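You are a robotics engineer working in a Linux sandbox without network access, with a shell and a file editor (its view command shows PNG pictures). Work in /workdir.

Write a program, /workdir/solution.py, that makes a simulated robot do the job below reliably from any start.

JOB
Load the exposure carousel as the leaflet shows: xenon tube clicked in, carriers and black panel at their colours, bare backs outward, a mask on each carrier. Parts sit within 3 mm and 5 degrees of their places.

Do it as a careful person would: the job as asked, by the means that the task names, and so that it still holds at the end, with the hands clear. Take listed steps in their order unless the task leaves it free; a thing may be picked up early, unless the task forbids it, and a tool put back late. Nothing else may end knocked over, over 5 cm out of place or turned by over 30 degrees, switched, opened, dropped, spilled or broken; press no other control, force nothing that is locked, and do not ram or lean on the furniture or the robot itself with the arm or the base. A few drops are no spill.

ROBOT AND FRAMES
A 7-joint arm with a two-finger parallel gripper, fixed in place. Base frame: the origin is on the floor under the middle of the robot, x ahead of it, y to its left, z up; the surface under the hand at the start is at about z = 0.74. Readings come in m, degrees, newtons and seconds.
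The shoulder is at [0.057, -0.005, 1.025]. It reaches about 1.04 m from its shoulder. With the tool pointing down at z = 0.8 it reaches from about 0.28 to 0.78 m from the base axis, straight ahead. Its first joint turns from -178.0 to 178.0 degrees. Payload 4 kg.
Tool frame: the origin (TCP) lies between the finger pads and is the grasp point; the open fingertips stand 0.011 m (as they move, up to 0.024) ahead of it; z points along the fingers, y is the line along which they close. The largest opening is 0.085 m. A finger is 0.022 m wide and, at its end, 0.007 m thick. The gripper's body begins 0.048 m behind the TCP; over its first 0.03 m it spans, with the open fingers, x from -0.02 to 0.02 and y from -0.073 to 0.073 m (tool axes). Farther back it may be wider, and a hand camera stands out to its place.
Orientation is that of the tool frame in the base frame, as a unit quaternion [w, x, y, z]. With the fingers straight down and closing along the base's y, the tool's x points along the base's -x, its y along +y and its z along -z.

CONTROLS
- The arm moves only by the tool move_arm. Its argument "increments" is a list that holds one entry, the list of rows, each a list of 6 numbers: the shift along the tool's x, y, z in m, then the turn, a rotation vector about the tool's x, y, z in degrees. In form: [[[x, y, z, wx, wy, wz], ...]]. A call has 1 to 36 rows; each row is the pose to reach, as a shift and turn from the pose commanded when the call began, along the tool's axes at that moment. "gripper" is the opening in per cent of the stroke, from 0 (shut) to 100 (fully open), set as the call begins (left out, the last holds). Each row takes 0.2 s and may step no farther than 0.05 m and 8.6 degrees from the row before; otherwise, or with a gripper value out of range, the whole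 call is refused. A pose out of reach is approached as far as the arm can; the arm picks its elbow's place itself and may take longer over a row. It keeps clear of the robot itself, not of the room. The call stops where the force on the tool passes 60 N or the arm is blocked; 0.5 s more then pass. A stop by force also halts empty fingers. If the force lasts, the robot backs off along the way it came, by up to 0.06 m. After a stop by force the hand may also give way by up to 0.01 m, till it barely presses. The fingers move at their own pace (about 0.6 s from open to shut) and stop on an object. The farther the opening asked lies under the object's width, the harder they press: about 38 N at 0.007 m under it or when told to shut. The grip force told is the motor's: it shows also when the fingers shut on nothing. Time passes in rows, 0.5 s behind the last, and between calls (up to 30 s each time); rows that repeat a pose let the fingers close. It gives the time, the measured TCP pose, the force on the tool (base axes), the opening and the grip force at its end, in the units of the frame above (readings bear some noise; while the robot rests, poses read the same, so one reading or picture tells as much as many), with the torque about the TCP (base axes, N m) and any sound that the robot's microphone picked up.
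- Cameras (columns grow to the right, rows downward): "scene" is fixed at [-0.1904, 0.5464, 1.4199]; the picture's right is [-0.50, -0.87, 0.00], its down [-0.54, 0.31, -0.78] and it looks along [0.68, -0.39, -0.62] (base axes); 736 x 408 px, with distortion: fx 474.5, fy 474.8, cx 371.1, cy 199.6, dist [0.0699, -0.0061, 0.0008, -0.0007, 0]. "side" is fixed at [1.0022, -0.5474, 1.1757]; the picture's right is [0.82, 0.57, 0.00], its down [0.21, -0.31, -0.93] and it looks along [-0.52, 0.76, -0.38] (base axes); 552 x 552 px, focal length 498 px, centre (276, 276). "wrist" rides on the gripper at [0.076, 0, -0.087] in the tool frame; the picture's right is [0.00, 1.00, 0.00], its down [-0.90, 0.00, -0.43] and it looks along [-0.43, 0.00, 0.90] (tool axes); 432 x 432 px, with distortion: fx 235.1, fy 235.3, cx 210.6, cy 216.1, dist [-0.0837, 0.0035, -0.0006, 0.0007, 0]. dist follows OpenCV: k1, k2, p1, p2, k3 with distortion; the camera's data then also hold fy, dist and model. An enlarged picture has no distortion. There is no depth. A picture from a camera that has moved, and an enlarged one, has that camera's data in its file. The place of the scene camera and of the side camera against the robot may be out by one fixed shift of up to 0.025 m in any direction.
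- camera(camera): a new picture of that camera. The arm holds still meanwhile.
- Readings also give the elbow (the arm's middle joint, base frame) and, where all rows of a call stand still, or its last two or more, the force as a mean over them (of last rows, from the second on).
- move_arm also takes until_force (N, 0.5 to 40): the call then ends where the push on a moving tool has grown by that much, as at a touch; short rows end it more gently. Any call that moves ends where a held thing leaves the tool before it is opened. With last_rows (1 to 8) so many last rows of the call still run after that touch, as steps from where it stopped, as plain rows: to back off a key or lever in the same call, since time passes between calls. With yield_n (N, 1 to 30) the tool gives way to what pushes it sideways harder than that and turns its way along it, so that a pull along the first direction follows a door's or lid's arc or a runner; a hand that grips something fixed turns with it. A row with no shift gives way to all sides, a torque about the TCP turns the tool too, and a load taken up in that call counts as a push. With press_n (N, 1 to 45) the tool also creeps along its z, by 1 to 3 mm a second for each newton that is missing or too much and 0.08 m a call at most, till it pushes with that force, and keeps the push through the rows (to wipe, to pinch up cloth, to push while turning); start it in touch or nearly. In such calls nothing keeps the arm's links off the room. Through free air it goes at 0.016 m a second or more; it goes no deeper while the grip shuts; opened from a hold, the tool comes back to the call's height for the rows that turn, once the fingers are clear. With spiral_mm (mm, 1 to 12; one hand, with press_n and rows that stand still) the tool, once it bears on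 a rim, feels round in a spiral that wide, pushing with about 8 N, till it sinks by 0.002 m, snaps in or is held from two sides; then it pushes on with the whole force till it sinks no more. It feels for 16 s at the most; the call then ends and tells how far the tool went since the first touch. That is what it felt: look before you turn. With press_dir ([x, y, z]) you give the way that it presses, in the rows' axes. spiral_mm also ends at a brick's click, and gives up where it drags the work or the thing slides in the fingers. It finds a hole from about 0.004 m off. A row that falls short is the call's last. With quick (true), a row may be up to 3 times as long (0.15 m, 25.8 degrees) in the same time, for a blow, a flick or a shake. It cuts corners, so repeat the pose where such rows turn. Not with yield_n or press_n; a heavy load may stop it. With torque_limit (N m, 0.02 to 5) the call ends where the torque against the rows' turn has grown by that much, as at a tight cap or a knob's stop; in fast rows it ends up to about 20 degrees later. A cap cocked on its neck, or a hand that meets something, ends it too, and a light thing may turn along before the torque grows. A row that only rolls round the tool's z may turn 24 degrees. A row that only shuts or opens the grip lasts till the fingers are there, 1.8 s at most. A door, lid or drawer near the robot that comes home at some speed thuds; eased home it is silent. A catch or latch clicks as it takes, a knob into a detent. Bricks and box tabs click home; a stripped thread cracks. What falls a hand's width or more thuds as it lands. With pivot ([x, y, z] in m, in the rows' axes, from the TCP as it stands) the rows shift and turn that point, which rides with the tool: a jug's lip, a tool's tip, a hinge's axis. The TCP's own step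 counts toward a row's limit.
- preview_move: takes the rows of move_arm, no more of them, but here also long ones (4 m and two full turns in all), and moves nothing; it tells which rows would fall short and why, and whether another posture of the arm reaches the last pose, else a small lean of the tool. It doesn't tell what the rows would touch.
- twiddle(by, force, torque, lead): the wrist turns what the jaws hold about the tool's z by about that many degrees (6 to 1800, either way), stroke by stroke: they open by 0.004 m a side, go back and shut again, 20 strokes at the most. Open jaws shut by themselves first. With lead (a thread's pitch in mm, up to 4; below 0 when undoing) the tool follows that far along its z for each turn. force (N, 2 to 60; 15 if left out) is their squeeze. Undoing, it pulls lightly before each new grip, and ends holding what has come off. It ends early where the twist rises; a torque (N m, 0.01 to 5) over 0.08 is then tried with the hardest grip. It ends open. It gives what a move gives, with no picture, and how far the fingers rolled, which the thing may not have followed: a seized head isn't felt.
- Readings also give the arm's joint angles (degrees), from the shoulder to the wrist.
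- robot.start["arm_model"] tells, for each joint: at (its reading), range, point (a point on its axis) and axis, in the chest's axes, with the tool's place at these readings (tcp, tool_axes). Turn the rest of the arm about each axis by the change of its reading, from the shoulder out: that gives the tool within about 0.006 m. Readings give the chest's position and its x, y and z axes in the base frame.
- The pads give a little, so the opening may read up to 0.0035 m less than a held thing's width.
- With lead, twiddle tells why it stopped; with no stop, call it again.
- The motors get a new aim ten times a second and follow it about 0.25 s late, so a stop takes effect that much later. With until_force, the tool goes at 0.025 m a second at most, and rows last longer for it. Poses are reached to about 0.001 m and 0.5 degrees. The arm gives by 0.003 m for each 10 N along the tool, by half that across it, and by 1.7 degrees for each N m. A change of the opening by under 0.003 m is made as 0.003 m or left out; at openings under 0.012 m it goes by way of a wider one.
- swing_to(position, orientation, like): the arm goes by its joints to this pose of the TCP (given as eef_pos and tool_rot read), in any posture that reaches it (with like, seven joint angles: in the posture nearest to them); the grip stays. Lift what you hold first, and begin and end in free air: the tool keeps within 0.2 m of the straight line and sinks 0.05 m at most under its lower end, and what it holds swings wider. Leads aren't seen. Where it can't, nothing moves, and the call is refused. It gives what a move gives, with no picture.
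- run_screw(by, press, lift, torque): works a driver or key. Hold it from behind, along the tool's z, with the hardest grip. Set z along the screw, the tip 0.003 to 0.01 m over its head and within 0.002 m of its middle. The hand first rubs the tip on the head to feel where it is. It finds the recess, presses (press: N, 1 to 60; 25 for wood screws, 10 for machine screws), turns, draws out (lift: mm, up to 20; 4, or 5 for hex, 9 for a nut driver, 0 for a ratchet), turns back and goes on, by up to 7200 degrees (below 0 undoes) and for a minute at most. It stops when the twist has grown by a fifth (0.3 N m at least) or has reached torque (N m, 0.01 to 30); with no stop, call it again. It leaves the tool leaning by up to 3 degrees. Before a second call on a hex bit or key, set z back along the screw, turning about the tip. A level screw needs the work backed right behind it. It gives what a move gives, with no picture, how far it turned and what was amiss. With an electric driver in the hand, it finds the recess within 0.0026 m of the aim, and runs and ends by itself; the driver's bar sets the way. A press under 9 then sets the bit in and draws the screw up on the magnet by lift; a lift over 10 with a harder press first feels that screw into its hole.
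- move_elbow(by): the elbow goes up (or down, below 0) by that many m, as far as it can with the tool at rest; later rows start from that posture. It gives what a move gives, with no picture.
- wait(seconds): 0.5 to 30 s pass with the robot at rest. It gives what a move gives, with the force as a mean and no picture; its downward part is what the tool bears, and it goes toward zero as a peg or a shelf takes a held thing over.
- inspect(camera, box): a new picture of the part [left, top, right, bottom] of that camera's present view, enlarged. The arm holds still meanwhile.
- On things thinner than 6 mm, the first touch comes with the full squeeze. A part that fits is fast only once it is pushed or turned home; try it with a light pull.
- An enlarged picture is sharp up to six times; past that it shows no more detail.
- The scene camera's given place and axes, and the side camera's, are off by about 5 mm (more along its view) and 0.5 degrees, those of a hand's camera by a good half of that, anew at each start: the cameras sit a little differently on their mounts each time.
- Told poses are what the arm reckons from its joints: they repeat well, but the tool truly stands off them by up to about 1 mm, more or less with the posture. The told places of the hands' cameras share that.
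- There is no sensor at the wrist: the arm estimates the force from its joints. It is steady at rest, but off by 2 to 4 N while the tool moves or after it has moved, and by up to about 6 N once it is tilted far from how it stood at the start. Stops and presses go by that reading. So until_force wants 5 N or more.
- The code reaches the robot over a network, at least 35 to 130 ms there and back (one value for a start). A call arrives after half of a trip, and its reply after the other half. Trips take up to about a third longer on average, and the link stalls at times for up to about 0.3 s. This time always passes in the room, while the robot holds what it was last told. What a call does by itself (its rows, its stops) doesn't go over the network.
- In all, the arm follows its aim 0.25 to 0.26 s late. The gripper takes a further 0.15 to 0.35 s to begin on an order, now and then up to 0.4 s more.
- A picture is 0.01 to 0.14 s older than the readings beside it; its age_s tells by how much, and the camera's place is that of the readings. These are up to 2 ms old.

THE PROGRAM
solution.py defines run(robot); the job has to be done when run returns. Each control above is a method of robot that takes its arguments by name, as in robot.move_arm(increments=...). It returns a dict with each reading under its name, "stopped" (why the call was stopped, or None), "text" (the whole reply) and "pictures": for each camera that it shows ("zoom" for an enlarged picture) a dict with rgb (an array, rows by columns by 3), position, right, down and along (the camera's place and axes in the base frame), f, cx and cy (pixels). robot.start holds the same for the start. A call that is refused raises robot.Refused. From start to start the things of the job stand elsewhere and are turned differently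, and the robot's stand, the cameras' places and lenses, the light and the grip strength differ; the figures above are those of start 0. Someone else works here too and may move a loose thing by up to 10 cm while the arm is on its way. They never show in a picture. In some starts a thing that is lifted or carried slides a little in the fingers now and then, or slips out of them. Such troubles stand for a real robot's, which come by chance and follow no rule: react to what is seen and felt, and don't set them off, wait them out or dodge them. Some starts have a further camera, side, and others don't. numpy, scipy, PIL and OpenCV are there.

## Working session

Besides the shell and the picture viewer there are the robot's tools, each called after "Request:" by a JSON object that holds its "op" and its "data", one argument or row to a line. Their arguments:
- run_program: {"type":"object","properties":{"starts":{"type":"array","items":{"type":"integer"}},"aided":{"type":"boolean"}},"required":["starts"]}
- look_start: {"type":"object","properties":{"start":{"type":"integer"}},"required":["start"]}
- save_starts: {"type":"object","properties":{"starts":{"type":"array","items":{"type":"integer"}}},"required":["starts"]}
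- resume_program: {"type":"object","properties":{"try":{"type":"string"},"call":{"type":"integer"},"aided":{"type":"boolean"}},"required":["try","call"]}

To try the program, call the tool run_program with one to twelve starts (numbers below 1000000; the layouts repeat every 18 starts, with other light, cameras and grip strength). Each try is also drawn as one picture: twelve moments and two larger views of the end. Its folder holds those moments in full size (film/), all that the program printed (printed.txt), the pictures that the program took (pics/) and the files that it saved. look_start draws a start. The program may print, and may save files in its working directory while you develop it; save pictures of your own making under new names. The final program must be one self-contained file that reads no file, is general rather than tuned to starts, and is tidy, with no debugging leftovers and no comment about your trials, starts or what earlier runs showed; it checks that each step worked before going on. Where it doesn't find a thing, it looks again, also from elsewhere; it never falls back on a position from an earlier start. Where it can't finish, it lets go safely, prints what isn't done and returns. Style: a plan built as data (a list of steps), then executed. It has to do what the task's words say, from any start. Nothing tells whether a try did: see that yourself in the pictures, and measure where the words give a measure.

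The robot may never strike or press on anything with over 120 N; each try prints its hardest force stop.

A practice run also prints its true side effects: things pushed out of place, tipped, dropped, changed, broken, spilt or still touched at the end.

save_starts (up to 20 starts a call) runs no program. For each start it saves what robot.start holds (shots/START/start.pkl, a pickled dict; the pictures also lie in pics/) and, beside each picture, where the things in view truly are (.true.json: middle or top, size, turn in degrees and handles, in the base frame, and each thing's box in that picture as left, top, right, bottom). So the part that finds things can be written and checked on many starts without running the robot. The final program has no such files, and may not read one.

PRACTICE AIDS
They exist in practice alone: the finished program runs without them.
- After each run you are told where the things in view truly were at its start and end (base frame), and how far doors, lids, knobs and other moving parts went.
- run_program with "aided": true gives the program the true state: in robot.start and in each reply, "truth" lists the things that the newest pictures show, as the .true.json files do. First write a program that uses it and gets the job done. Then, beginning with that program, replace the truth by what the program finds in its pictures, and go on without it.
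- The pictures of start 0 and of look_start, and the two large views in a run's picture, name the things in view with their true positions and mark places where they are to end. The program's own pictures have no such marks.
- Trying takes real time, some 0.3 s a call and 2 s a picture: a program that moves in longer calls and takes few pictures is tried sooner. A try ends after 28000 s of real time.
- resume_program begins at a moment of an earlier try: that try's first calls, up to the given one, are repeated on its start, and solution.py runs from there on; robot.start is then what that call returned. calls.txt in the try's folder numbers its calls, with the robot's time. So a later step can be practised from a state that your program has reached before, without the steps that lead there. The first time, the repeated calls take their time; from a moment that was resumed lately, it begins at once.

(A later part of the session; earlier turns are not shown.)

```bash
cd /workdir && cat z_dev.py x_hook.py x_drops.py lg.sh lg2.sh rw.sh sp.py ed.py; ls runs
```

```text
import json, time, functools, traceback
LOG=open('log.txt','w')
def desc(T): return None if T is None else ((T[:3,3]*1000).round(1).tolist(), Rotation.from_matrix(T[:3,:3]).as_euler('xyz',True).round(1).tolist())
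def log(*a):
    print(*[np.round(x,4).tolist() if isinstance(x,np.ndarray) else (round(float(x),4) if isinstance(x,float) else x) for x in a],file=LOG,flush=True)
TAG=[]; ST={}; CAP=[1300]
class Rec:
    def __init__(s,r): s.r=r; s.start=r.start; s.Refused=r.Refused; s.n=0; s.truth=r.start.get('truth'); s.f=open('rec.jsonl','w'); json.dump(s.truth,open('truth0.json','w'))
    def __getattr__(s,name):
        def call(**kw):
            t=time.time(); s.n+=1
            if s.n>CAP[0]: raise SystemError('call cap')
            try: rep=getattr(s.r,name)(**kw)
            except s.Refused as e: log('REFUSED',s.n,name,str(e)[:400]); s.n-=1; raise
            if rep.get('truth'): s.truth=rep['truth']
            extra={k:v for k,v in rep.items() if k not in('text','truth','pictures','chest position','chest axes','elbow')}
            J=ST.get('job'); state=None
            if name=='inspect' and J: state=dict(tool=J.arm.tool,opening=J.arm.opening,held=J.held,mount=J.camera.mount,car=J.bench.carousel,rack=J.bench.rack,labels=J.bench.labels,ground=J.bench.stood,parts=[(p.name,p.frame,p.step is not None) for p in J.bench.parts])
            s.f.write(json.dumps(dict(n=s.n,name=name,tag='/'.join(TAG),kw=kw if name!='move_arm' else None,rep=extra,state=state,truth=rep.get('truth') if name=='inspect' else None),default=lambda o:np.asarray(o).tolist())+'\n'); s.f.flush()
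            if name!='inspect':
                odd={k:(v[:60] if isinstance(v,str) else v) for k,v in extra.items() if k not in('time','eef_pos','tool_rot','wrist_force','moment','grip_width','gripper_force','joint angles','mean force',"joints allow a turn about the tool's z of") and v is not None and not k.startswith('stopped in')}
                log('    ',s.n,name[:5],len(kw.get('increments',[[]])[0]),{k:round(v,1) for k,v in kw.items() if k not in('increments','position','orientation','like')} or '',rep.get('time'),rep.get('eef_pos'),rep.get('wrist_force'),rep.get('grip_width'),rep.get('gripper_force'),[round(j) for j in rep.get('joint angles',[])],odd or '')
            return rep
        return call
def truth_of(part):
    T=ST['rec'].truth
    if not T or part.frame is None: return ''
    key={'mask':'cover mask','cover':'filter cover','cylinder':'filter cyl','tube':'xenon'}.get(part.name,part.name)
    T=[t for t in T if t['name'].startswith(key)]
    if not T: return 'unseen'
    t=min(T,key=lambda t:length(np.array(t['centre'])-part.middle()))
    return 'TRUE-EST %s yaw %s/%.1f tilt %s'%(((np.array(t['centre'])-part.middle())*1000).round(1).tolist(),t['yaw'],bearing(part.frame[:3,0]),'%s/%.0f'%(t['tilt'],angle_between(part.frame[:3,2],UP)))
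def trace(cls,name,before=None,after=None):
    f=getattr(cls,name)
    @functools.wraps(f)
    def g(self,*a,**k):
        TAG.append(name if name!='perform' else str(a[0]).replace(' to the ','>').replace(' slot','')); t=time.process_time()
        try:
            if before: log(name,ST['rec'].n,*before(self,*a,**k))
            r=f(self,*a,**k)
            if after: log(name,ST['rec'].n,'->',*after(self,r,*a,**k),'cpu %.1f'%(time.process_time()-t))
            return r
        except Trouble as e:
            if not getattr(e,'told',0): log('!!',ST['rec'].n,'/'.join(TAG),e); e.told=1
            raise
        finally: TAG.pop()
    setattr(cls,name,g)
trace(Job,'perform',before=lambda J,s:['=====',s])
trace(Job,'measure_carousel',after=lambda J,r,c:[r,desc(J.bench.carousel),desc(J.camera.mount)])
trace(Job,'take_stock',after=lambda J,r,*a,**k:[[(p.name,None) for p in J.bench.loose() if p.frame is None],[(p.name,desc(p.frame)) for p in J.bench.loose() if p.frame is not None and not p.upright()]])
trace(Bench,'next_move',after=lambda B,m,s:[m.grip.part.name,'cost %.1f+%.1f'%(m.grip.cost,m.cost-m.grip.cost),'spot',round(m.grip.pads[2,3],3),'side',round(bearing(m.grip.pads[:3,0])),'tilt %.0f'%slant(m.grip.hold),'slant %.0f/%.0f'%(slant(m.grip.part.frame@m.grip.flip@m.grip.hold),slant(m.place.frame@m.grip.hold)),'open',m.grip.opening,'rel',m.release,'final' if m.place.final else ('STAGE',desc(m.place.frame)),'from',desc(m.grip.part.frame)[0]])
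trace(Job,'examine',after=lambda J,r,g:[truth_of(g.part)])
trace(Job,'search',after=lambda J,r,p,s:[p.name,desc(p.frame),truth_of(p)])
trace(Job,'candidates',after=lambda J,r,p,v,s:[len(v),[(round(float(a),2),[int(x) for x in 1000*carry(f,p.kind.height/2*UP)],int(angle_between(f[:3,2],UP))) for a,f in r[:3]]])
trace(Job,'review')
for n in ('pick','put','take_aim','put_back','click_in','measure_hold'): trace(Job,n)
trace(Job,'enter',after=lambda J,r,*a:[r])
trace(Job,'lower',after=lambda J,r,*a:[r])
trace(Job,'sits_right',after=lambda J,r,p,s:[r,truth_of(p)])
_fit=fit_edges
def fit_edges(views,outline,frame,*a,**k):
    f,s=_fit(views,outline,frame,*a,**k); log('  fit',ST['rec'].n,TAG[-1],round(s,2),*desc(inverse(frame)@f)); return f,s
_init=Job.__init__
def _i(self,robot): _init(self,robot); ST['job']=self
Job.__init__=_i
_run=run
def run(robot):
    ST['rec']=Rec(robot)
    try: _run(ST['rec'])
    except SystemError: log('CAP'); _print('call cap')
    except Exception: log('CRASH',traceback.format_exc()); raise
_print=print
def print(*a,**k):
    if k or not str(a[0]).endswith('again.'): _print(*a,**k)

DROP={'at':None}
_rr=Arm.run_rows
def _run_rows(self,poses,**o):
    if self.holding and DROP['at'] is not None and not o:
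        prev=self.aim
        for i,p in enumerate(poses):
            DROP['at']-=length(p[:3,3]-prev[:3,3]); prev=p
            if DROP['at']<0:
                DROP['at']=None; log('FORCED DROP',desc(p)[0])
                if i>1: _rr(self,poses[:i-1])
                return _rr(self,poses[max(i-1,0):i+3],gripper=100*(self.opening+0.005)/STROKE)
    return _rr(self,poses,**o)
Arm.run_rows=_run_rows

CHANCE={'tube':0.6,'cylinder':0.5,'cover':0.5,'mask':0.5}
_pick=Job.pick
def _p(self,grip):
    DROP['at']=None; _pick(self,grip)
    if 'rng' not in ST: ST['rng']=np.random.default_rng(int(abs(self.bench.carousel[0,3])*1e6))
    if not getattr(grip.part,'dropped',0) and ST['rng'].random()<CHANCE.get(grip.part.name,0.6): DROP['at']=ST['rng'].uniform(0.04,0.26)
    grip.part.dropped=1
Job.pick=_p
_aim=Job.take_aim
def _a(self,m): DROP['at']=None; return _aim(self,m)
Job.take_aim=_a
_beat=Bench.beat
Bench.beat=lambda self,f:_beat(self,f)[:3]
_ex=Job.execute
def _e(self,plan):
    while True:
        try: return _ex(self,plan)
        except Trouble as e:
            bad=max(plan,key=lambda s:s.failures); log('GIVE UP',bad,e); print('GIVE UP',bad,e)
            plan[:]=[s for s in plan if s is not bad and not (s.part=='mask' and s.slot==bad.part) and not (s.part=='cover' and bad.part=='cylinder')]
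Job.execute=_e
#!/bin/bash
# mishaps and what followed
awk '/^!!|^FORCED|^GIVE|^REFUSED|^CRASH/{on=1} /^perform/{on=0; p=$0} on&&/^(!!|FORCED|GIVE|REFUSED|CRASH|search|candidates|next_move|examine|sits_right|enter)/{print}' $1/log.txt | sed 's/ cpu .*//; s/, / /g; s/TRUE-EST/T/; s/it slipped out of the fingers/slip/' | cut -c1-${2:-170}
#!/bin/bash
# lg2.sh run from to [width]
grep -v '^     \|^  fit\|^lower' runs/$1/log.txt | awk -v a=$2 -v b=$3 '{if($2+0>0)n=$2+0} n>=a&&n<=b' | sed 's/ cpu .*//; s/, / /g; s/TRUE-EST/T/; s/it slipped out of the fingers/slip/; s/\.0\b//g; s/candidates/cand/; s/next_move/mv/' | cut -c1-${4:-160}
#!/bin/bash
# raw calls: rw.sh run from to
grep '^     ' runs/$1/log.txt | awk -v a=$2 -v b=$3 '$1>=a&&$1<=b' | sed "s/^ *//; s/, / /g; s/'//g; s/move_ //; s/until_force/uf/; s/out of reach approached as far as the arm can/OOR/; s/ *{*stops so far: [0-9]*}//" | cut -c1-${4:-170}
# sp.py run n1,n2,... [scale] [cols]: the last picture at or before each call, with the believed part drawn
from show import *
run='runs/'+sys.argv[1]; P=pics(run); ims=[]
for n in map(int,sys.argv[2].split(',')):
    k,t,f,r=[p for p in P if p[0]<=n][-1]; im=cv2.imread(f); cv2.putText(im,'%d %s'%(k,t.split('/')[-1]),(4,18),0,.6,(0,0,255),2); ims.append(im)
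montage(ims,int(sys.argv[4]) if len(sys.argv)>4 else 4,'m1.png',float(sys.argv[3]) if len(sys.argv)>3 else 0.75)
def edit(path, *pairs):
    s=open(path).read()
    for a,b in pairs:
        assert s.count(a)==1,(path,s.count(a),a[:70])
        s=s.replace(a,b)
    open(path,'w').write(s)
def block(path, first, last, new):
    """replace from the line containing first up to (not including) the line containing last"""
    s=open(path).read(); assert s.count(first)==1,(first,s.count(first))
    i=s.rfind('\n',0,s.index(first))+1; j=s.rfind('\n',0,s.index(last,i+len(first)))+1 if last else len(s)
    open(path,'w').write(s[:i]+new+s[j:])
002_start4
003_start4
004_start4
005_start22
005_start4
005_start40
006_start4
007_start0
007_start1
007_start11
007_start13
007_start2
007_start3
007_start5
007_start6
007_start7
007_start9
008_start0
008_start1
008_start2
008_start3
009_start0
009_start1
009_start2
009_start3
010_start10
010_start5
010_start6
010_start7
010_start8
010_start9
011_start0
011_start2
011_start3
011_start4
011_start5
011_start6
012_start1
012_start6
012_start7
012_start9
013_start0
013_start10
013_start12
013_start14
013_start2
013_start3
013_start5
013_start8
```

```bash
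cd /workdir && sed -n 80,108p src/f_bench.py; cat t22.py t26.py t27.py dev.py | head -150
```

```text
class Bench:
    """The carousel, the rack and the parts, and the moves that the arm can make among them."""

    def __init__(self, arm):
        self.arm = arm
        self.parts = [Part(name) for name in ("tube", *COLOURS, "cylinder", "cover", *["mask"] * len(HUES))]
        self.carousel = self.rack = None
        self.labels = []
        self.stood = []         # where parts were found standing on the bare bench

    def loose(self, name=None):
        return [part for part in self.parts if part.step is None and name in (None, part.name)]

    def open_steps(self, plan):
        return [step for step in plan if all(part.step is not step for part in self.parts)]

    def lost(self, name):
        return [part for part in self.loose(name) if part.frame is None]

    def slot(self, colour):
        return self.carousel @ slot_frame(self.labels.index(colour))

    def pockets(self):
        return [self.rack @ shift(*place) for place in RACK_PLACES]

    def on_fixture(self, points, margin=0.0):
        """Which points lie over the carousel or the rack."""
        return ((np.abs(on_plane(points - self.carousel[:3, 3])) < PLATE_RADIUS + margin)
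                | (np.abs(carry(inverse(self.rack), points)[..., :2]) < np.array(RACK_HALF) + margin).all(axis=-1))
from show import *
def at(run,n,s=1):
    P=[p for p in pics('runs/'+run) if p[0]<=n]; return jobfrom(P[-1][3]['state'],s)
if __name__=='__main__':
    J=at('012_start1',500); B=J.bench
    p=B.loose('orange')[0]; print(desc(p.frame)); G=list(B.grips(p))
    print([(g.side,round(slant(g.hold)),round(g.cost)) for g in G])
    st=Step('orange','orange',mouth=SLOT_TOP)
    S_=B.stands(p); print(len(S_))
    things=B.obstacles(p)
    for g in G:
        if slant(g.hold)>62: continue
        row=[]
        for pl in B.seats(st)+S_:
            tool=pl.frame@g.hold; row.append('%.0f/%.0f'%(J.arm.strain(shift(z=pl.mouth+.015)@tool),1000*clearance(tool,g.width+RELEASE_GAP,things)))
        print(g.side,round(slant(g.hold)),*row)
    J=at('012_start1',430); B=J.bench; p=B.loose('red')[0]; print(desc(p.frame),[(g.side,round(slant(g.hold)),round(g.cost)) for g in B.grips(p)])
from t14 import *
def setup(c):
    st=dict(c['st']); st.pop('ground',None); J=jobfrom(st,c['s']); B=J.bench
    B.stood=[np.array([*t['centre'][:2],.74]) for t in json.load(open('runs/%s_start%d/truth0.json'%(c['tag'][:3],c['s']))) if t['name'][:6] in('cover ','filter')]
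    plan=make_plan(B); steps={(s.part,s.slot):s for s in plan}
    part=[p for p in B.parts if p.name==c['name'] and p.frame is None][0]; part.frame=c['frame']; part.step=None
    if c['tag'][:3]=='010':   # rebuild the state as it would be at that step
        for s in plan:
            if s.part==c['name']: break
            p=next(p for p in B.parts if p.name==s.part); p.frame=B.seats(s)[0].frame; p.step=s
        for p in B.parts:
            if p.frame is None and p.kind is CARRIER: p.frame=B.slot(p.name); p.step=steps[p.name,p.name]
            elif p.frame is None: p.step=Step('x')
        part.step=None
    else:
        for p in B.parts:
            if p.step: p.step=steps[p.name,p.name if p.kind is CARRIER else None] if p.kind is not MASK else steps['mask',min(HUES,key=lambda h:length(B.slot(h)[:3,3]-p.frame[:3,3]))]
    return J,plan,part
def solve(c):
    J,plan,part=setup(c); B=J.bench; out=[]
    plan=[s for s in plan if KINDS[s.part] is part.kind and (s.slot is None or next(p for p in B.parts if p.name==s.slot).frame is not None)]
    for s in plan:
        if s.part!=part.name and part.kind is CARRIER: s.failures=0
    plan.sort(key=lambda s:s.part!=part.name)
    def make(m,step):
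        p=m.grip.part; sl=slant(p.frame@m.grip.flip@m.grip.hold); cr,foot,ok,w=sim(J,m); p.step=step if m.place.final else None
        if p is part or not m.place.final: out.append('%s%s%.0f%s%s'%('' if p is part else p.name[:3]+':','F' if m.place.final else 'S' if m.place.frame[2,2]>.9 else 'B',m.cost,'' if ok else 'H','' if w<9 else '!'))
        else: out.append('.')
        if part.step: raise StopIteration
    J.make=make; J.search=lambda p,s:setattr(p,'frame',getattr(p,'was',None)); 
    def lose(self,spot): self.was=self.frame; self.frame=None
    Part.lose=lose; J.sits_right=lambda *a:True
    try: J.execute(plan)
    except StopIteration: pass
    except Trouble as e: out.append('FAIL')
    return ' '.join(out).replace('. ','.')
def cases(): return pickle.load(open('falls_a.pkl','rb'))+pickle.load(open('falls_b.pkl','rb'))
if __name__=='__main__':
  for i,c in enumerate(cases()):
    if len(sys.argv)>2 and str(i) not in sys.argv[2].split(','): continue
    if i%2!=int(sys.argv[1]) and sys.argv[1]!='2': continue
    t=time.time(); print('%d %s t%.0f: %s %.0fs'%(i,c['name'][:3],angle_between(c['frame'][:3,2],UP),solve(c),time.time()-t),end='; ',flush=True)
from t26 import *
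C=cases(); ims=[]
for i in map(int,sys.argv[1].split(',')):
    c=C[i]; J,plan,part=setup(c); B=J.bench; m=part.middle()
    a=np.full((330,330,3),255,np.uint8); ims.append(a); px=lambda p:(int(165+(p[0]-m[0])*900),int(165-(p[1]-m[1])*900))
    for q in B.obstacles(part): cv2.circle(a,px(q),0,(0,0,0) if q[2]>.79 else (190,190,190))
    for q in part.shell(): cv2.circle(a,px(q),0,(0,0,255) if carry(inverse(part.frame),q)[2]>.8*part.kind.height else (255,0,0))
    cv2.line(a,px(m),px(m+0.1*unit(J.arm.shoulder-m)),(0,200,0)); cv2.putText(a,str(i),(5,20),0,.6,(0,0,0))
    G=list(B.grips(part))
    print(i,c['tag'],desc(part.frame),'r %.2f'%abs(on_plane(m-J.arm.shoulder)),'z',part.shell()[:,2].min().round(3),part.shell()[:,2].max().round(3),len(G),[(round(g.pads[2,3],3),round(bearing(g.pads[:3,0])),round(slant(part.frame@g.flip@g.hold)),round(g.cost)) for g in sorted(G,key=lambda g:g.cost)[:4]])
montage(ims,3,'m1.png')
import glob, json, time, sys, pickle
exec(''.join(open(f).read() for f in sorted(glob.glob('/workdir/src/[a-c]_*.py')+glob.glob('/workdir/src/[d-z]_*.py'))))
from tools import *; from recs import *
np.set_printoptions(precision=3,suppress=True,linewidth=170)
def toolpose(rep):
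    w,x,y,z=rep['tool_rot']; return pose(Rotation.from_quat([x,y,z,w]).as_matrix(),rep['eef_pos'])
def loadview(f,mount,opening=STROKE):
    p=json.load(open(f[:-4]+'.json')); p['rgb']=cv2.imread(f)[...,::-1].copy()
    cam=pose(np.array([p['right'],p['down'],p['along']]).T,p['position'])
    tool=cam@inverse(pose(np.array([[0,1,0],[-0.9026,0,-0.4305],[-0.4305,0,0.9026]]).T,CAMERA_AT))
    return View(p,mount,[(tool,hand_boxes(opening)[:-2])])
def survey(s,run='007'):
    d=f'runs/{run}_start{s}'; c=np.load(d+'/calib.npz')
    return [loadview(f,c['mount']) for n,t,f,r in pics(d) if t=='survey'], c['car'], json.load(open(d+'/truth0.json'))
def tframe(t): return standing((*t['centre'][:2],t['foot_top_z'][0]),t['yaw'])
S=[0,1,2,3,5,6,7,9,11,13]
def desc(T): return (T[:3,3]*1000).round(1).tolist(), Rotation.from_matrix(T[:3,:3]).as_euler('xyz',True).round(1).tolist()
```

```bash
cd /workdir && ./lg.sh runs/013_start10 150 | awk '/black/||f{f=1} f' | head -70
```

```text
!! 616 black>black/examine it is not where it was seen
candidates 627 -> 4 [(0.61 [253 389 816] 159) (0.59 [244 392 821] 167) (0.59 [115 446 809] 6)]
candidates 637 -> 6 [(0.58 [246 428 819] 155) (0.57 [260 449 796] 122) (0.56 [261 451 790] 117)]
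search 637 -> black ([251.0 453.2 874.0] [155.3 -2.9 -17.3]) T [-131.1 17.5 -9.6] yaw -21.0/-17.3 tilt 6/155
next_move 637 -> black cost 28.5+52.9 spot 0.102 side 0 tilt 127 slant 54/38 open 0.024 rel 0.0 ('STAGE' ([491.4 132.7 762.5] [90.0 -90.0 0.0])) from 
!! 648 black>black/examine it is not where it was seen
candidates 659 -> 4 [(0.65 [201 480 820] 156) (0.65 [199 482 819] 156) (0.63 [115 448 809] 9)]
candidates 668 -> 6 [(0.63 [216 396 813] 152) (0.6 [220 394 819] 156) (0.6 [228 393 823] 162)]
search 668 -> black ([190.1 388.7 866.3] [166.3 24.1 164.7]) T [-101.8 50.0 -3.1] yaw -21.0/164.7 tilt 6/153
next_move 668 -> black cost 27.8+50.1 spot 0.08 side 0 tilt 97 slant 59/8 open 0.024 rel 0.0 ('STAGE' ([757.8 130.7 762.5] [105.0 90.0 0.0])) from [19
!! 677 black>black/examine it is not where it was seen
candidates 687 -> 4 [(0.63 [257 478 821] 167) (0.63 [193 480 813] 150) (0.63 [196 478 819] 151)]
candidates 696 -> 6 [(0.62 [196 478 819] 151) (0.62 [249 458 814] 149) (0.6 [253 456 816] 150)]
search 696 -> black ([185.3 452.3 872.5] [151.9 1.0 157.4]) T [-82.0 -32.0 -9.6] yaw -21.0/157.4 tilt 6/152
next_move 696 -> black cost 27.2+54.6 spot 0.102 side 180 tilt 127 slant 58/38 open 0.024 rel 0.0 ('STAGE' ([491.4 132.7 762.5] [90.0 -90.0 0.0])) fro
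REFUSED 706 swing_to it found no way there; nothing moved
!! 705 black>black/examine the arm did not get across
next_move 705 -> black cost 29.2+54.6 spot 0.08 side 0 tilt 127 slant 57/38 open 0.024 rel 0.0 ('STAGE' ([491.4 132.7 762.5] [90.0 90.0 0.0])) from [1
!! 717 black>black/examine it is not where it was seen
candidates 728 -> 4 [(0.65 [169 429 823] 169) (0.64 [134 512 814] 161) (0.63 [180 452 819] 156)]
candidates 736 -> 6 [(0.56 [180 399 814] 149) (0.55 [199 448 815] 150) (0.54 [195 449 814] 152)]
search 736 -> black ([182.3 369.7 866.4] [152.7 -12.9 159.9]) T [-65.5 46.4 -4.5] yaw -21.0/159.9 tilt 6/150
next_move 736 -> black cost 27.5+53.2 spot 0.102 side 180 tilt 112 slant 57/23 open 0.024 rel 0.0 ('STAGE' ([757.8 130.7 762.5] [75.0 -90.0 0.0])) fro
REFUSED 746 swing_to it found no way there; nothing moved
!! 745 black>black/examine the arm did not get across
next_move 745 -> black cost 27.5+53.2 spot 0.102 side 180 tilt 112 slant 57/23 open 0.024 rel 0.0 ('STAGE' ([757.8 130.7 762.5] [75.0 -90.0 0.0])) fro
REFUSED 754 swing_to it found no way there; nothing moved
!! 753 black>black/examine the arm did not get across
!! 753 black>black the black did not get to its seat
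!! 785 black>black/examine it is not where it was seen
candidates 796 -> 4 [(0.65 [168 437 817] 163) (0.65 [174 438 821] 166) (0.63 [245 373 810] 145)]
candidates 804 -> 6 [(0.55 [185 431 827] 174) (0.54 [198 452 818] 148) (0.53 [180 401 814] 151)]
candidates 813 -> 6 [(0.6 [236 440 806] 140) (0.6 [217 408 814] 152) (0.59 [260 445 795] 127)]
search 813 -> black ([228.5 477.8 852.6] [146.9 -22.8 -19.4]) T [-121.0 5.6 3.8] yaw -21.0/-19.4 tilt 6/141
next_move 813 -> black cost 27.9+50.9 spot 0.06 side 180 tilt 97 slant 61/8 open 0.024 rel 0.0 ('STAGE' ([757.8 130.7 762.5] [75.0 -90.0 0.0])) from [
!! 823 black>black/examine it is not where it was seen
candidates 836 -> 4 [(0.67 [115 446 813] 6) (0.63 [200 484 819] 159) (0.58 [141 435 820] 31)]
candidates 844 -> 6 [(0.62 [115 446 809] 5) (0.55 [118 445 810] 6) (0.55 [110 436 915] 173)]
search 844 -> black ([117.0 452.2 750.1] [5.8 0.4 -20.0]) T [-0.3 -0.4 0.3] yaw -21.0/-20.0 tilt 6/6
next_move 844 -> black cost 0.5+2.9 spot 0.102 side 90 tilt 8 slant 2/8 open 0.061 rel 0.0 final from [117.0 452.2 750.1]
examine 850 -> T [-1.1 0.0 0.1] yaw -21.0/-21.0 tilt 6/6
FORCED DROP [311.3 378.0 904.8]
!! 867 black>black/put slip
candidates 877 -> 4 [(0.72 [337 332 744] 89) (0.72 [337 333 744] 89) (0.72 [337 333 744] 89)]
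candidates 885 -> 6 [(0.82 [337 332 749] 90) (0.74 [338 331 754] 96) (0.71 [337 333 744] 89)]
search 885 -> black ([285.4 303.6 749.9] [90.2 -17.2 118.8]) T [-1.0 -0.6 -0.7] yaw 119.0/118.8 tilt 90/90
next_move 885 -> black cost 70.8+50.0 spot 0.035 side 90 tilt 60 slant 34/60 open 0.061 rel 0.0 final from [285.4 303.6 749.9]
!! 898 black>black/examine it is not where it was seen
candidates 912 -> 4 [(0.8 [315 255 744] 89) (0.8 [315 255 744] 89) (0.79 [315 255 744] 89)]
candidates 920 -> 6 [(0.82 [315 255 744] 89) (0.82 [315 255 744] 89) (0.82 [315 255 744] 89)]
search 920 -> black ([262.0 228.5 744.0] [90.0 -0.0 116.3]) T [-0.8 -1.1 -0.0] yaw 117.0/116.3 tilt 90/90
next_move 920 -> black cost 23.2+6.3 spot 0.06 side -90 tilt 60 slant 30/60 open 0.061 rel 0.0 final from [262.0 228.5 744.0]
examine 926 -> T [-1.7 -1.9 0.1] yaw 117.0/116.8 tilt 90/90
enter 947 -> True
sits_right 953 -> True T [-0.2 -0.8 0.0] yaw 83.0/83.5 tilt 0/0
FORCED DROP [416.4 187.7 832.5]
!! 1009 mask>orange/put slip
candidates 1019 -> 4 [(0.76 [463 125 746] 89) (0.76 [463 125 746] 89) (0.76 [463 125 746] 90)]
candidates 1027 -> 6 [(0.86 [463 125 746] 89) (0.86 [463 125 746] 89) (0.86 [463 125 746] 90)]
search 1027 -> mask ([482.1 129.1 746.6] [-90.0 -0.0 100.9]) T [-0.4 -0.5 0.4] yaw -79.0/100.9 tilt 90/90
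next_move 1027 -> mask cost 0.0+5.9 spot 0.028 side 0 tilt 0 slant 0/0 open 0.0292 rel 0.036 final from [685.1 140.1 740.0]
examine 1034 -> T [-0.7 -0.6 -0.6] yaw -121.0/58.8 tilt 0/0
enter 1064 -> True
sits_right 1068 -> True T [-1.0 -0.4 0.0] yaw -148.0/31.6 tilt 0/0
FORCED DROP [666.8 -11.6 832.5]
!! 1089 mask>yellow/put slip
candidates 1098 -> 4 [(0.71 [662 -11 759] 2) (0.7 [662 -10 758] 2) (0.69 [662 -9 759] 177)]
candidates 1106 -> 6 [(0.84 [662 -10 759] 179) (0.83 [662 -10 759] 179) (0.83 [662 -10 759] 179)]
search 1106 -> mask ([662.6 -10.7 778.0] [-180.0 -0.0 117.9]) T [2.4 -1.3 -0.0] yaw 117.0/117.9 tilt 0/180
next_move 1106 -> mask cost 0.0+5.9 spot 0.028 side 0 tilt 0 slant 0/0 open 0.0292 rel 0.036 final from [597.1 -37.4 740.0]
```

```bash
cd /workdir && ./lg2.sh 013_start10 560 640 200; python3 sp.py 013_start10 590,593,596,599,608,611,622,624 0.75 4; cat show.py
```

```text
enter 577 -> True
sits_right 582 -> True T [-0.7 -0.9 0] yaw 135/135 tilt 0/0
perform 582 ===== orange to the orange slot
mv 582 -> orange cost 0+2.4 spot 0.102 side 90 tilt 0 slant 0/0 open 0.061 rel 0 final from [208.1 503.9 750]
examine 589 -> T [-0.3 -0.7 0.2] yaw -21/-20.9 tilt 0/0
enter 605 -> True
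sits_right 610 -> True T [-0.2 -0.6 0] yaw 32/32.1 tilt 0/0
perform 610 ===== black to the black slot
mv 610 -> black cost 0.8+2.9 spot 0.102 side 90 tilt 8 slant 8/8 open 0.061 rel 0 final from [118.1 452.4 750]
!! 616 black>black/examine it is not where it was seen
cand 627 -> 4 [(0.61 [253 389 816] 159) (0.59 [244 392 821] 167) (0.59 [115 446 809] 6)]
cand 637 -> 6 [(0.58 [246 428 819] 155) (0.57 [260 449 796] 122) (0.56 [261 451 790] 117)]
search 637 -> black ([251 453.2 874] [155.3 -2.9 -17.3]) T [-131.1 17.5 -9.6] yaw -21/-17.3 tilt 6/155
mv 637 -> black cost 28.5+52.9 spot 0.102 side 0 tilt 127 slant 54/38 open 0.024 rel 0 ('STAGE' ([491.4 132.7 762.5] [90 -90 0])) from [251 453.2 874]
from dev import *
def stateview(f,r):
    st=r['state']; p=json.load(open(f[:-4]+'.json')); p['rgb']=cv2.imread(f)[...,::-1].copy()
    tool=np.array(st['tool'])
    return View(p,np.array(st['mount']),[(tool,hand_boxes(st['opening'])[:-2])]), st
def draw(im,v,outline,frame,col):
    e=outline(carry(inverse(frame),v.eye)); P=carry(frame,e[:,:3]); ok=v.shows(P)
    for q,o in zip(v.project(P),ok):
        if o: cv2.circle(im,(int(q[0]*16),int(q[1]*16)),20,col,-1,cv2.LINE_AA,4)
def byn(run): return {n:(t,f,r) for n,t,f,r in pics(run)}
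class _R: pass
def jobfrom(st,s=0):
    r=_R(); r.start=load(s); J=Job(r); B=J.bench
    B.carousel,B.rack,B.labels=np.array(st['car']),np.array(st['rack']),st['labels']; J.camera.mount=np.array(st['mount'])
    for p,(n,f,pl) in zip(B.parts,st['parts']): p.frame=None if f is None else np.array(f); p.step=Step(n,n if n in COLOURS else None) if pl else None
    B.stood=[np.array(g) for g in st['ground']] if 'ground' in st else [p.middle() for p in B.parts if p.frame is not None and p.kind in (MASK,COVER,CYLINDER)]
    return J
```

View /workdir/m1.png

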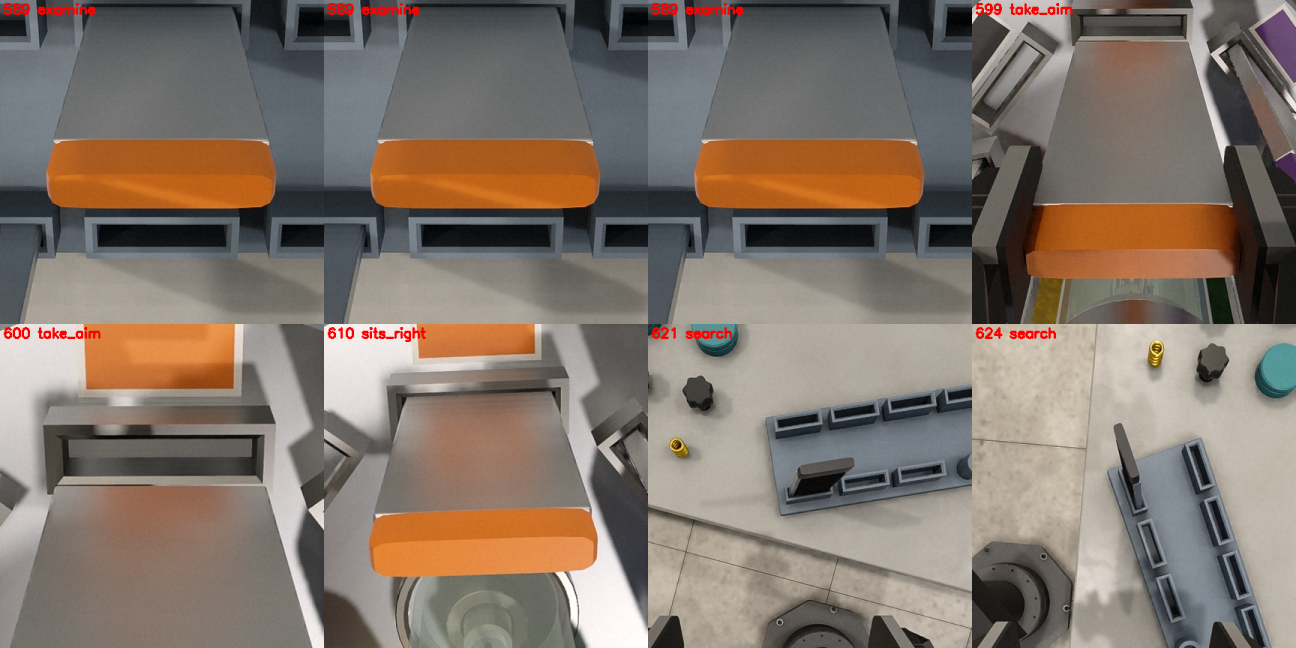

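```bash
cd /workdir && awk '/^perform 610/{f=1} f' runs/013_start10/log.txt | head -16 | cut -c1-200; python3 sp.py 013_start10 613,616,619,622,625,627 0.8 3; cp m1.png m2.png; grep -n "FORCED\|!!" runs/013_start10/log.txt | head -12
```

```text
perform 610 ===== black to the black slot
next_move 610 -> black cost 0.8+2.9 spot 0.102 side 90 tilt 8 slant 8/8 open 0.061 rel 0.0 final from [118.1, 452.4, 750.0] cpu 0.1
     611 move_ 1 {'gripper': 100.0} 798.7 [0.4736, 0.3595, 0.933] [-1.6, -0.2, -1.0] 0.0853 0.1 [31, 39, -19, 74, 13, 69, 69] 
     612 move_ 11  801.7 [0.0972, 0.3977, 0.9293] [-0.2, -1.0, 0.7] 0.0853 0.1 [73, 25, -14, 98, 5, 64, -20] 
  fit 613 examine 0.25 [0.4, -1.0, -0.1] [0.0, 0.0, -0.2]
     614 move_ 2  802.8 [0.1208, 0.4602, 0.9288] [-0.8, 0.1, -0.2] 0.0853 0.0 [74, 33, -12, 85, 5, 70, -17] 
     615 move_ 1  803.5 [0.1208, 0.4596, 0.9094] [-0.2, 0.8, 0.6] 0.0853 0.2 [74, 34, -12, 87, 5, 67, -17] 
  fit 616 examine 0.27 [2.2, -0.9, 0.1] [0.0, 0.0, -0.4]
  fit 616 examine 0.31 [1.9, -1.0, 0.0] [0.0, 0.0, 0.0]
!! 616 black>black/examine it is not where it was seen
     617 move_ 1  804.5 [0.1208, 0.4595, 0.9294] [-0.4, 0.4, -2.7] 0.0853 0.0 [74, 33, -12, 85, 5, 70, -17] 
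     618 move_ 4  805.8 [0.043, 0.4568, 0.991] [-1.4, 0.3, -0.1] 0.0853 0.2 [81, 24, -16, 88, 7, 69, -19] 
     620 move_ 9  810.4 [0.0221, 0.3614, 0.9681] [-1.1, -0.4, -0.7] 0.0853 0.1 [49, 13, -72, 123, 46, 50, -90] 
     622 move_ 0 {'by': 0.2} 811.4 [0.0217, 0.3618, 0.9681] [-0.8, -0.3, -0.4] 0.0853 0.1 [49, 14, -72, 123, 46, 50, -90] {'out of reach, approached as far as the arm can': 'row 1'}
     623 move_ 13  814.6 [0.205, 0.3511, 0.9687] [-0.6, -0.3, 1.4] 0.0853 0.0 [2, 69, -112, 109, 54, 79, 21] 
     625 move_ 0 {'by': 0.2} 817.2 [0.2052, 0.3511, 0.9686] [1.4, -0.2, 1.7] 0.0853 0.1 [-2, 33, -74, 109, 11, 53, 67] 
96:FORCED DROP [560.8, 262.1, 909.2]
99:!! 95 cylinder>centre/put it slipped out of the fingers
176:FORCED DROP [631.2, 187.4, 823.0]
179:!! 163 cover>centre/put it slipped out of the fingers
256:FORCED DROP [245.4, 447.1, 903.9]
259:!! 231 green>green/put it slipped out of the fingers
339:FORCED DROP [365.4, 395.3, 903.9]
342:!! 302 blue>blue/put it slipped out of the fingers
433:!! 369 blue>blue/put it does not go into its guide
438:!! 373 blue>blue/put_back/put it slipped out of the fingers
579:FORCED DROP [446.7, 409.8, 904.9]
582:!! 502 purple>purple/put it slipped out of the fingers
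```

View /workdir/m2.png

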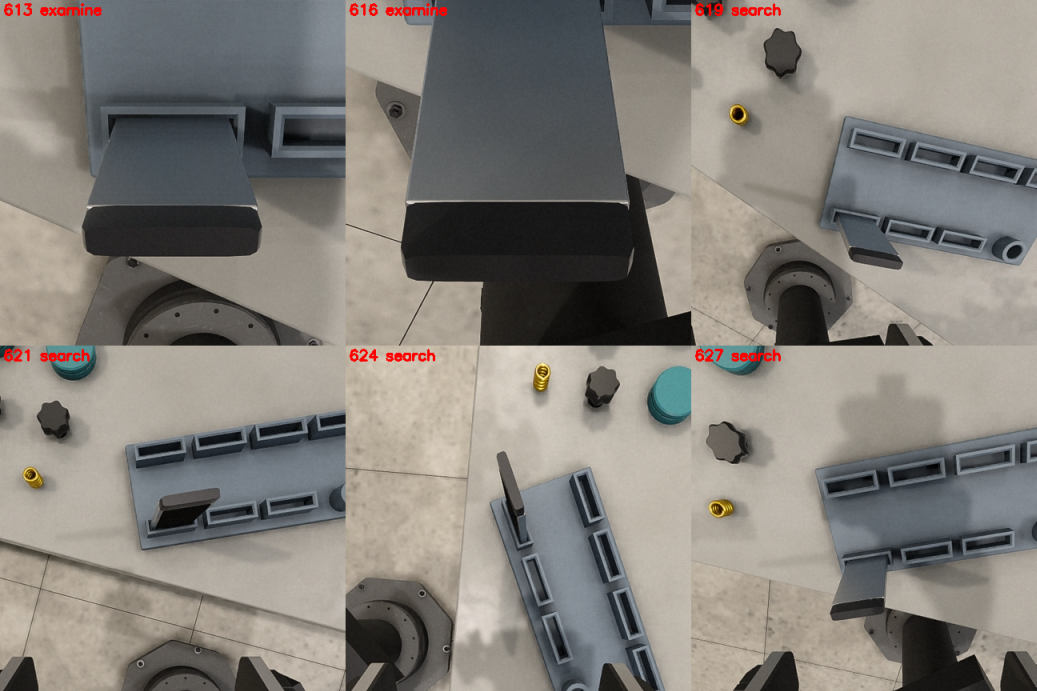

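```bash
cd /workdir && ./lg2.sh 013_start10 298 400 190 | grep -v "^cand"; echo; ./lg.sh runs/013_start12 170 | awk '/black/||f{f=1} f' | grep -v "^cand" | head -40
```

```text
!! 302 blue>blue/put slip
search 319 -> blue ([376.8 416 748.5] [-79.5 16.8 -150.2]) T [-162.4 40.8 51] yaw -21/-150.2 tilt 0/80
mv 319 -> blue cost 29.4+40.2 spot 0.035 side -90 tilt 30 slant 52/30 open 0.061 rel 0 ('STAGE' ([146.3 527.2 750] [0 0 159.3])) from [376.8 416 748.5]
examine 329 -> T [-1.7 -0.3 1.2] yaw -150/-149.9 tilt 80/80
enter 344 -> False
enter 349 -> False
enter 351 -> False
enter 353 -> False
enter 358 -> False
enter 360 -> False
enter 362 -> False
enter 364 -> False
enter 366 -> False
enter 368 -> False
!! 369 blue>blue/put it does not go into its guide
!! 373 blue>blue/put_back/put slip

!! 824 black>black/put slip
search 842 -> black ([192.4 431.8 877.5] [160.1 5.4 130.3]) T [156.6 -76.0 -72.4] yaw 24.0/130.3 tilt 87/159
next_move 842 -> black cost 28.8+53.9 spot 0.06 side 0 tilt 120 slant 57/30 open 0.024 rel 0.0 ('STAGE' ([370.6 442.9 762.5] [-135.0 90.0 0.0])) from [192.4 431.8 877.5]
examine 851 -> T [155.3 -77.3 -72.4] yaw 24.0/130.4 tilt 87/159
!! 866 black>black/pick the fingers did not close on it
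search 886 -> black ([150.0 352.0 869.3] [159.1 -13.5 127.9]) T [209.2 -10.5 -65.8] yaw 24.0/127.9 tilt 87/155
next_move 886 -> black cost 28.4+51.0 spot 0.08 side 180 tilt 112 slant 56/23 open 0.024 rel 0.0 ('STAGE' ([409.7 440.6 762.5] [-30.0 -90.0 0.0])) from [150.0 352.0 869.3
!! 896 black>black/examine it is not where it was seen
REFUSED 902 swing_to it found no way there; nothing moved
!! 901 black>black/search the arm did not get across
!! 964 purple>purple/pick something is in the way of the fingers
search 1014 -> purple ([563.0 447.3 746.0] [-88.7 -9.8 -136.5]) T [0.5 0.1 0.7] yaw -136.0/-136.5 tilt 90/89
next_move 1014 -> purple cost 68.0+62.1 spot 0.102 side 90 tilt 127 slant 40/38 open 0.061 rel 0.0 ('STAGE' ([475.0 85.9 744.0] [-90.0 0.0 -165.0])) from [563.0 447.3 746
examine 1021 -> T [1.2 1.1 0.8] yaw -136.0/-136.3 tilt 90/89
enter 1052 -> True
next_move 1054 -> purple cost 23.9+5.5 spot 0.102 side -90 tilt 30 slant 60/30 open 0.061 rel 0.0 final from [475.0 85.9 744.0]
examine 1063 -> T [-1.3 0.6 0.2] yaw -165.0/-165.9 tilt 90/90
enter 1086 -> True
sits_right 1091 -> True T [0.2 -0.6 0.0] yaw -20.0/-19.3 tilt 0/0
!! 1122 black>black/examine it is not where it was seen
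search 1144 -> black ([290.2 376.3 874.7] [-177.0 -14.8 121.0]) T [88.4 -22.9 -67.8] yaw 24.0/121.0 tilt 87/165
next_move 1144 -> black cost 28.3+51.0 spot 0.06 side 180 tilt 112 slant 53/23 open 0.024 rel 0.0 ('STAGE' ([409.7 440.6 762.5] [-30.0 -90.0 0.0])) from [290.2 376.3 874.
examine 1154 -> T [82.3 -29.9 -67.8] yaw 24.0/124.3 tilt 87/165
!! 1168 black>black/pick the fingers did not close on it
search 1188 -> black ([113.2 415.9 879.7] [165.2 -8.4 130.0]) T [248.6 -67.3 -73.4] yaw 24.0/130.0 tilt 87/163
next_move 1188 -> black cost 27.5+54.5 spot 0.102 side 180 tilt 120 slant 53/30 open 0.024 rel 0.0 ('STAGE' ([270.2 500.9 762.5] [165.0 -90.0 0.0])) from [113.2 415.9 879
!! 1198 black>black/examine it is not where it was seen
REFUSED 1204 swing_to it found no way there; nothing moved
!! 1203 black>black/search the arm did not get across
REFUSED 1209 swing_to it found no way there; nothing moved
!! 1208 black>black/search the arm did not get across
GIVE UP black to the black slot the arm did not get across
CRASH Traceback (most recent call last):
```

```bash
cd /workdir && ./lg2.sh 013_start12 824 842 190; ./rw.sh 013_start12 894 904; ./rw.sh 013_start12 1200 1210; grep -A12 CRASH runs/013_start12/log.txt | tail -4;  python3 sp.py 013_start12 828,830,833,835,851,866 0.8 3; cp m1.png m2.png; ./rw.sh 013_start10 336 373; python3 sp.py 013_start10 326,329,340,341,346,347,355,356 0.7 4
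```

```text
!! 824 black>black/put slip
cand 833 -> 4 [(0.68 [231 475 817] 154) (0.67 [228 478 812] 150) (0.66 [207 454 817] 158)]
cand 842 -> 6 [(0.61 [211 440 821] 159) (0.6 [216 434 821] 159) (0.58 [202 419 805] 133)]
search 842 -> black ([192.4 431.8 877.5] [160.1 5.4 130.3]) T [156.6 -76 -72.4] yaw 24/130.3 tilt 87/159
mv 842 -> black cost 28.8+53.9 spot 0.06 side 0 tilt 120 slant 57/30 open 0.024 rel 0 ('STAGE' ([370.6 442.9 762.5] [-135 90 0])) from [192.4 431.8 877.5]
894 4  1269.0 [0.0443 0.4247 0.9479] [0.9 0.8 -0.6] 0.0853 0.0 [103 57 -12 58 31 118 -3] 
895 1  1269.7 [0.0425 0.4308 0.9365] [0.7 2.4 -0.4] 0.0853 0.0 [103 59 -12 57 31 117 -3] 
897 1  1270.6 [0.045 0.4244 0.9485] [0.6 3.0 -1.4] 0.0853 0.1 [103 57 -12 59 31 117 -3] 
898 19  1275.1 [0.1191 0.3854 0.9932] [0.0 1.0 -1.6] 0.0853 0.1 [66 16 -20 99 6 66 12] 
900 11  1277.8 [0.0324 0.3198 0.9754] [0.7 0.4 -1.0] 0.0853 0.1 [82 1 -24 122 16 50 -62] {OOR: "row 10 (row 10: the arm would meet the robots body; short b"}
901 1  1280.9 [0.0321 0.32 0.9996] [0.2 1.3 -1.3] 0.0853 0.1 [23 10 -91 117 27 58 -74] 
902 17  1285.5 [0.5738 0.4309 0.991] [0.6 0.8 0.4] 0.0853 0.2 [33 65 -63 18 57 106 10] 
904 13  1288.8 [0.4742 0.4296 0.9691] [0.0 1.6 -1.6] 0.0853 0.0 [37 45 -42 70 54 80 -103] 
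1200 19  1776.5 [0.0444 0.4367 0.9934] [0.7 0.8 -0.3] 0.0853 0.1 [88 20 -5 92 2 68 -14] 
1202 9  1781.3 [0.0178 0.3515 0.9721] [0.4 1.5 -0.6] 0.0853 0.1 [47 9 -69 122 35 47 -76] {OOR: "row 9 (row 9: the arm would meet the robots body; short by "}
1203 2  1782.3 [0.0178 0.3523 1.0003] [0.9 2.3 -1.2] 0.0853 0.1 [33 10 -84 118 34 52 -73] 
1204 7  1784.4 [0.0463 0.4374 0.9927] [0.5 0.6 0.9] 0.0853 0.1 [50 39 -73 90 38 79 -46] 
1206 0 {by: 0.2} 1786.7 [0.0463 0.4374 0.9931] [0.0 1.2 1.0] 0.0853 0.2 [70 24 -31 91 13 70 -24] {OOR: row 1}
1207 9  1788.9 [0.0184 0.3618 0.9749] [1.0 1.5 0.2] 0.0853 0.1 [78 6 -30 119 20 46 -56] {OOR: "row 8 (row 8: the arm would meet the robots body; short by "}
1208 2  1789.8 [0.0188 0.3622 1.0003] [0.3 1.4 -0.1] 0.0853 0.0 [77 3 -30 116 17 50 -52] 
1209 1 {gripper: 100.0} 1792.6 [0.0188 0.3621 0.9998] [0.2 1.4 -0.1] 0.0853 0.1 [77 3 -30 116 17 50 -52] 
1210 20  1797.3 [0.534 0.2076 0.9362] [1.2 1.8 0.0] 0.0853 0.1 [33 34 15 82 -7 66 -69] 
                ~~~^^^^^^^^^^^
  File "solution.py", line 1884, in execute
    self.perform(step)
    ~~~~~~~~~~~~^^^^^^
336 9  451.0 [0.394 0.3751 0.8934] [-0.2 1.9 -0.6] 0.0456 25.8 [-9 48 -43 110 -42 32 142] 
337 5  452.6 [0.3941 0.3754 0.9612] [-0.5 0.7 -1.3] 0.0456 26.4 [-9 38 -42 106 -42 42 134] 
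338 20  457.3 [0.3002 0.4678 0.9609] [0.4 -0.2 -0.9] 0.0456 25.5 [67 35 2 74 4 73 21] 
339 9  459.6 [0.1463 0.5022 0.9605] [0.6 2.0 -1.2] 0.0456 25.8 [79 56 4 40 -7 114 -8] 
340 9  462.0 [0.155 0.541 0.8374] [0.9 2.7 0.9] 0.0456 25.9 [78 69 3 33 -7 107 -8] 
343 2 {uf: 8} 463.3 [0.1554 0.5409 0.8337] [0.4 2.4 -0.6] 0.0456 25.8 [76 77 -6 20 0 118 -10] {OOR: row 2 (row 2: joint 6 at its end (1 is at the shoulder); sho}
344 1  464.1 [0.1556 0.5399 0.8392] [-0.4 2.8 -1.1] 0.0456 25.7 [76 76 -6 20 0 118 -10] 
345 1  464.9 [0.1544 0.5394 0.838] [-0.3 3.5 -2.3] 0.0456 25.7 [76 70 -6 33 1 107 -11] 
348 2 {uf: 8} 466.1 [0.1549 0.5404 0.8346] [-0.2 2.5 -1.5] 0.0456 26.1 [76 77 -6 19 0 118 -11] {OOR: row 2 (row 2: joint 6 at its end (1 is at the shoulder); sho}
349 1  466.8 [0.1547 0.5393 0.8392] [0.0 1.7 -3.3] 0.0456 26.2 [76 76 -6 20 0 118 -11] 
350 2 {uf: 8} 467.9 [0.1549 0.5379 0.838] [0.7 1.5 -1.5] 0.0456 25.4 [76 76 -6 21 0 118 -11] {OOR: row 1 (row 1: joint 6 at its end (1 is at the shoulder); sho}
351 1  468.6 [0.1547 0.5382 0.8435] [0.2 2.4 -2.2] 0.0456 25.6 [76 76 -6 20 0 118 -11] 
352 3 {uf: 8} 469.6 [0.1558 0.5393 0.8411] [0.0 2.9 -1.2] 0.0456 25.9 [78 75 6 22 -10 117 -8] {OOR: row 2 (row 2: joint 6 at its end (1 is at the shoulder); sho}
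353 1  470.5 [0.1564 0.5389 0.8459] [0.6 1.4 -2.6] 0.0456 25.7 [77 75 0 22 -6 118 -9] 
354 1  471.3 [0.1552 0.54 0.8378] [-0.6 2.6 -1.2] 0.0456 25.4 [78 69 1 33 -5 108 -8] 
357 2 {uf: 8} 472.6 [0.1548 0.5403 0.8346] [0.3 1.7 -3.5] 0.0452 25.3 [76 77 -6 20 0 118 -11] {OOR: row 2 (row 2: joint 6 at its end (1 is at the shoulder); sho}
358 1  473.4 [0.1544 0.5398 0.8392] [-0.2 1.4 -4.5] 0.0452 26.0 [76 76 -6 20 0 118 -11] 
359 2 {uf: 8} 474.1 [0.1544 0.5386 0.8377] [-1.2 1.8 -2.4] 0.0452 25.7 [76 76 -6 21 0 117 -11] {OOR: row 1 (row 1: joint 6 at its end (1 is at the shoulder); sho}
360 1  474.9 [0.1547 0.5381 0.843] [-0.2 2.7 -3.7] 0.0452 25.8 [76 76 -7 21 0 118 -11] 
361 3 {uf: 8} 475.7 [0.1547 0.5381 0.8426] [-0.4 2.9 -3.7] 0.0452 25.8 [76 76 -6 21 0 118 -11] {OOR: row 1 (row 1: joint 6 at its end (1 is at the shoulder); sho}
362 1  476.4 [0.1547 0.5376 0.8472] [-0.7 2.1 -3.6] 0.0452 26.1 [76 75 -7 21 0 118 -11] 
363 4 {uf: 8} 477.2 [0.1542 0.5372 0.8458] [-0.7 1.4 -2.3] 0.0452 26.0 [76 75 -7 21 0 118 -11] {OOR: row 1 (row 1: joint 6 at its end (1 is at the shoulder); sho}
364 1  477.9 [0.1542 0.5375 0.8518] [-1.0 2.5 -4.3] 0.0452 26.2 [76 75 -7 21 0 118 -11] 
365 5 {uf: 8} 478.7 [0.1543 0.5364 0.8504] [-0.9 2.0 -2.5] 0.0452 25.8 [76 74 -7 22 0 118 -11] {OOR: row 1 (row 1: joint 6 at its end (1 is at the shoulder); sho}
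366 1  479.4 [0.1539 0.5358 0.8551] [0.6 1.7 -2.1] 0.0452 25.4 [76 74 -7 22 0 118 -11] 
367 6 {uf: 8} 480.2 [0.1542 0.5357 0.8527] [-0.1 2.0 -1.7] 0.0452 25.8 [76 74 -7 22 0 118 -11] {OOR: row 1 (row 1: joint 6 at its end (1 is at the shoulder); sho}
368 1  481.0 [0.1538 0.5346 0.8575] [-0.2 2.5 -3.4] 0.0452 26.0 [76 74 -7 22 0 118 -11] 
369 1  481.7 [0.1546 0.5395 0.8389] [-0.6 2.7 -0.9] 0.0452 25.9 [76 69 -7 34 1 107 -11] 
370 7  483.7 [0.1481 0.5154 0.9387] [-0.7 3.0 -3.0] 0.0452 26.0 [76 60 -7 36 0 114 -12] 
371 2  484.7 [0.1455 0.5006 0.9623] [0.8 4.1 -2.8] 0.0452 26.0 [75 56 -8 40 0 113 -12] 
372 2  485.8 [0.1307 0.4366 0.9622] [-0.7 3.5 -1.7] 0.0452 25.7 [74 53 -8 53 -1 114 -12] 
373 8  487.7 [0.1442 0.4935 0.8569] [-0.8 3.1 0.6] 0.0364 0.1 [75 69 -8 36 0 114 -11] {stopped: stopped in row 8: the held thing left the tool; the commande}
```

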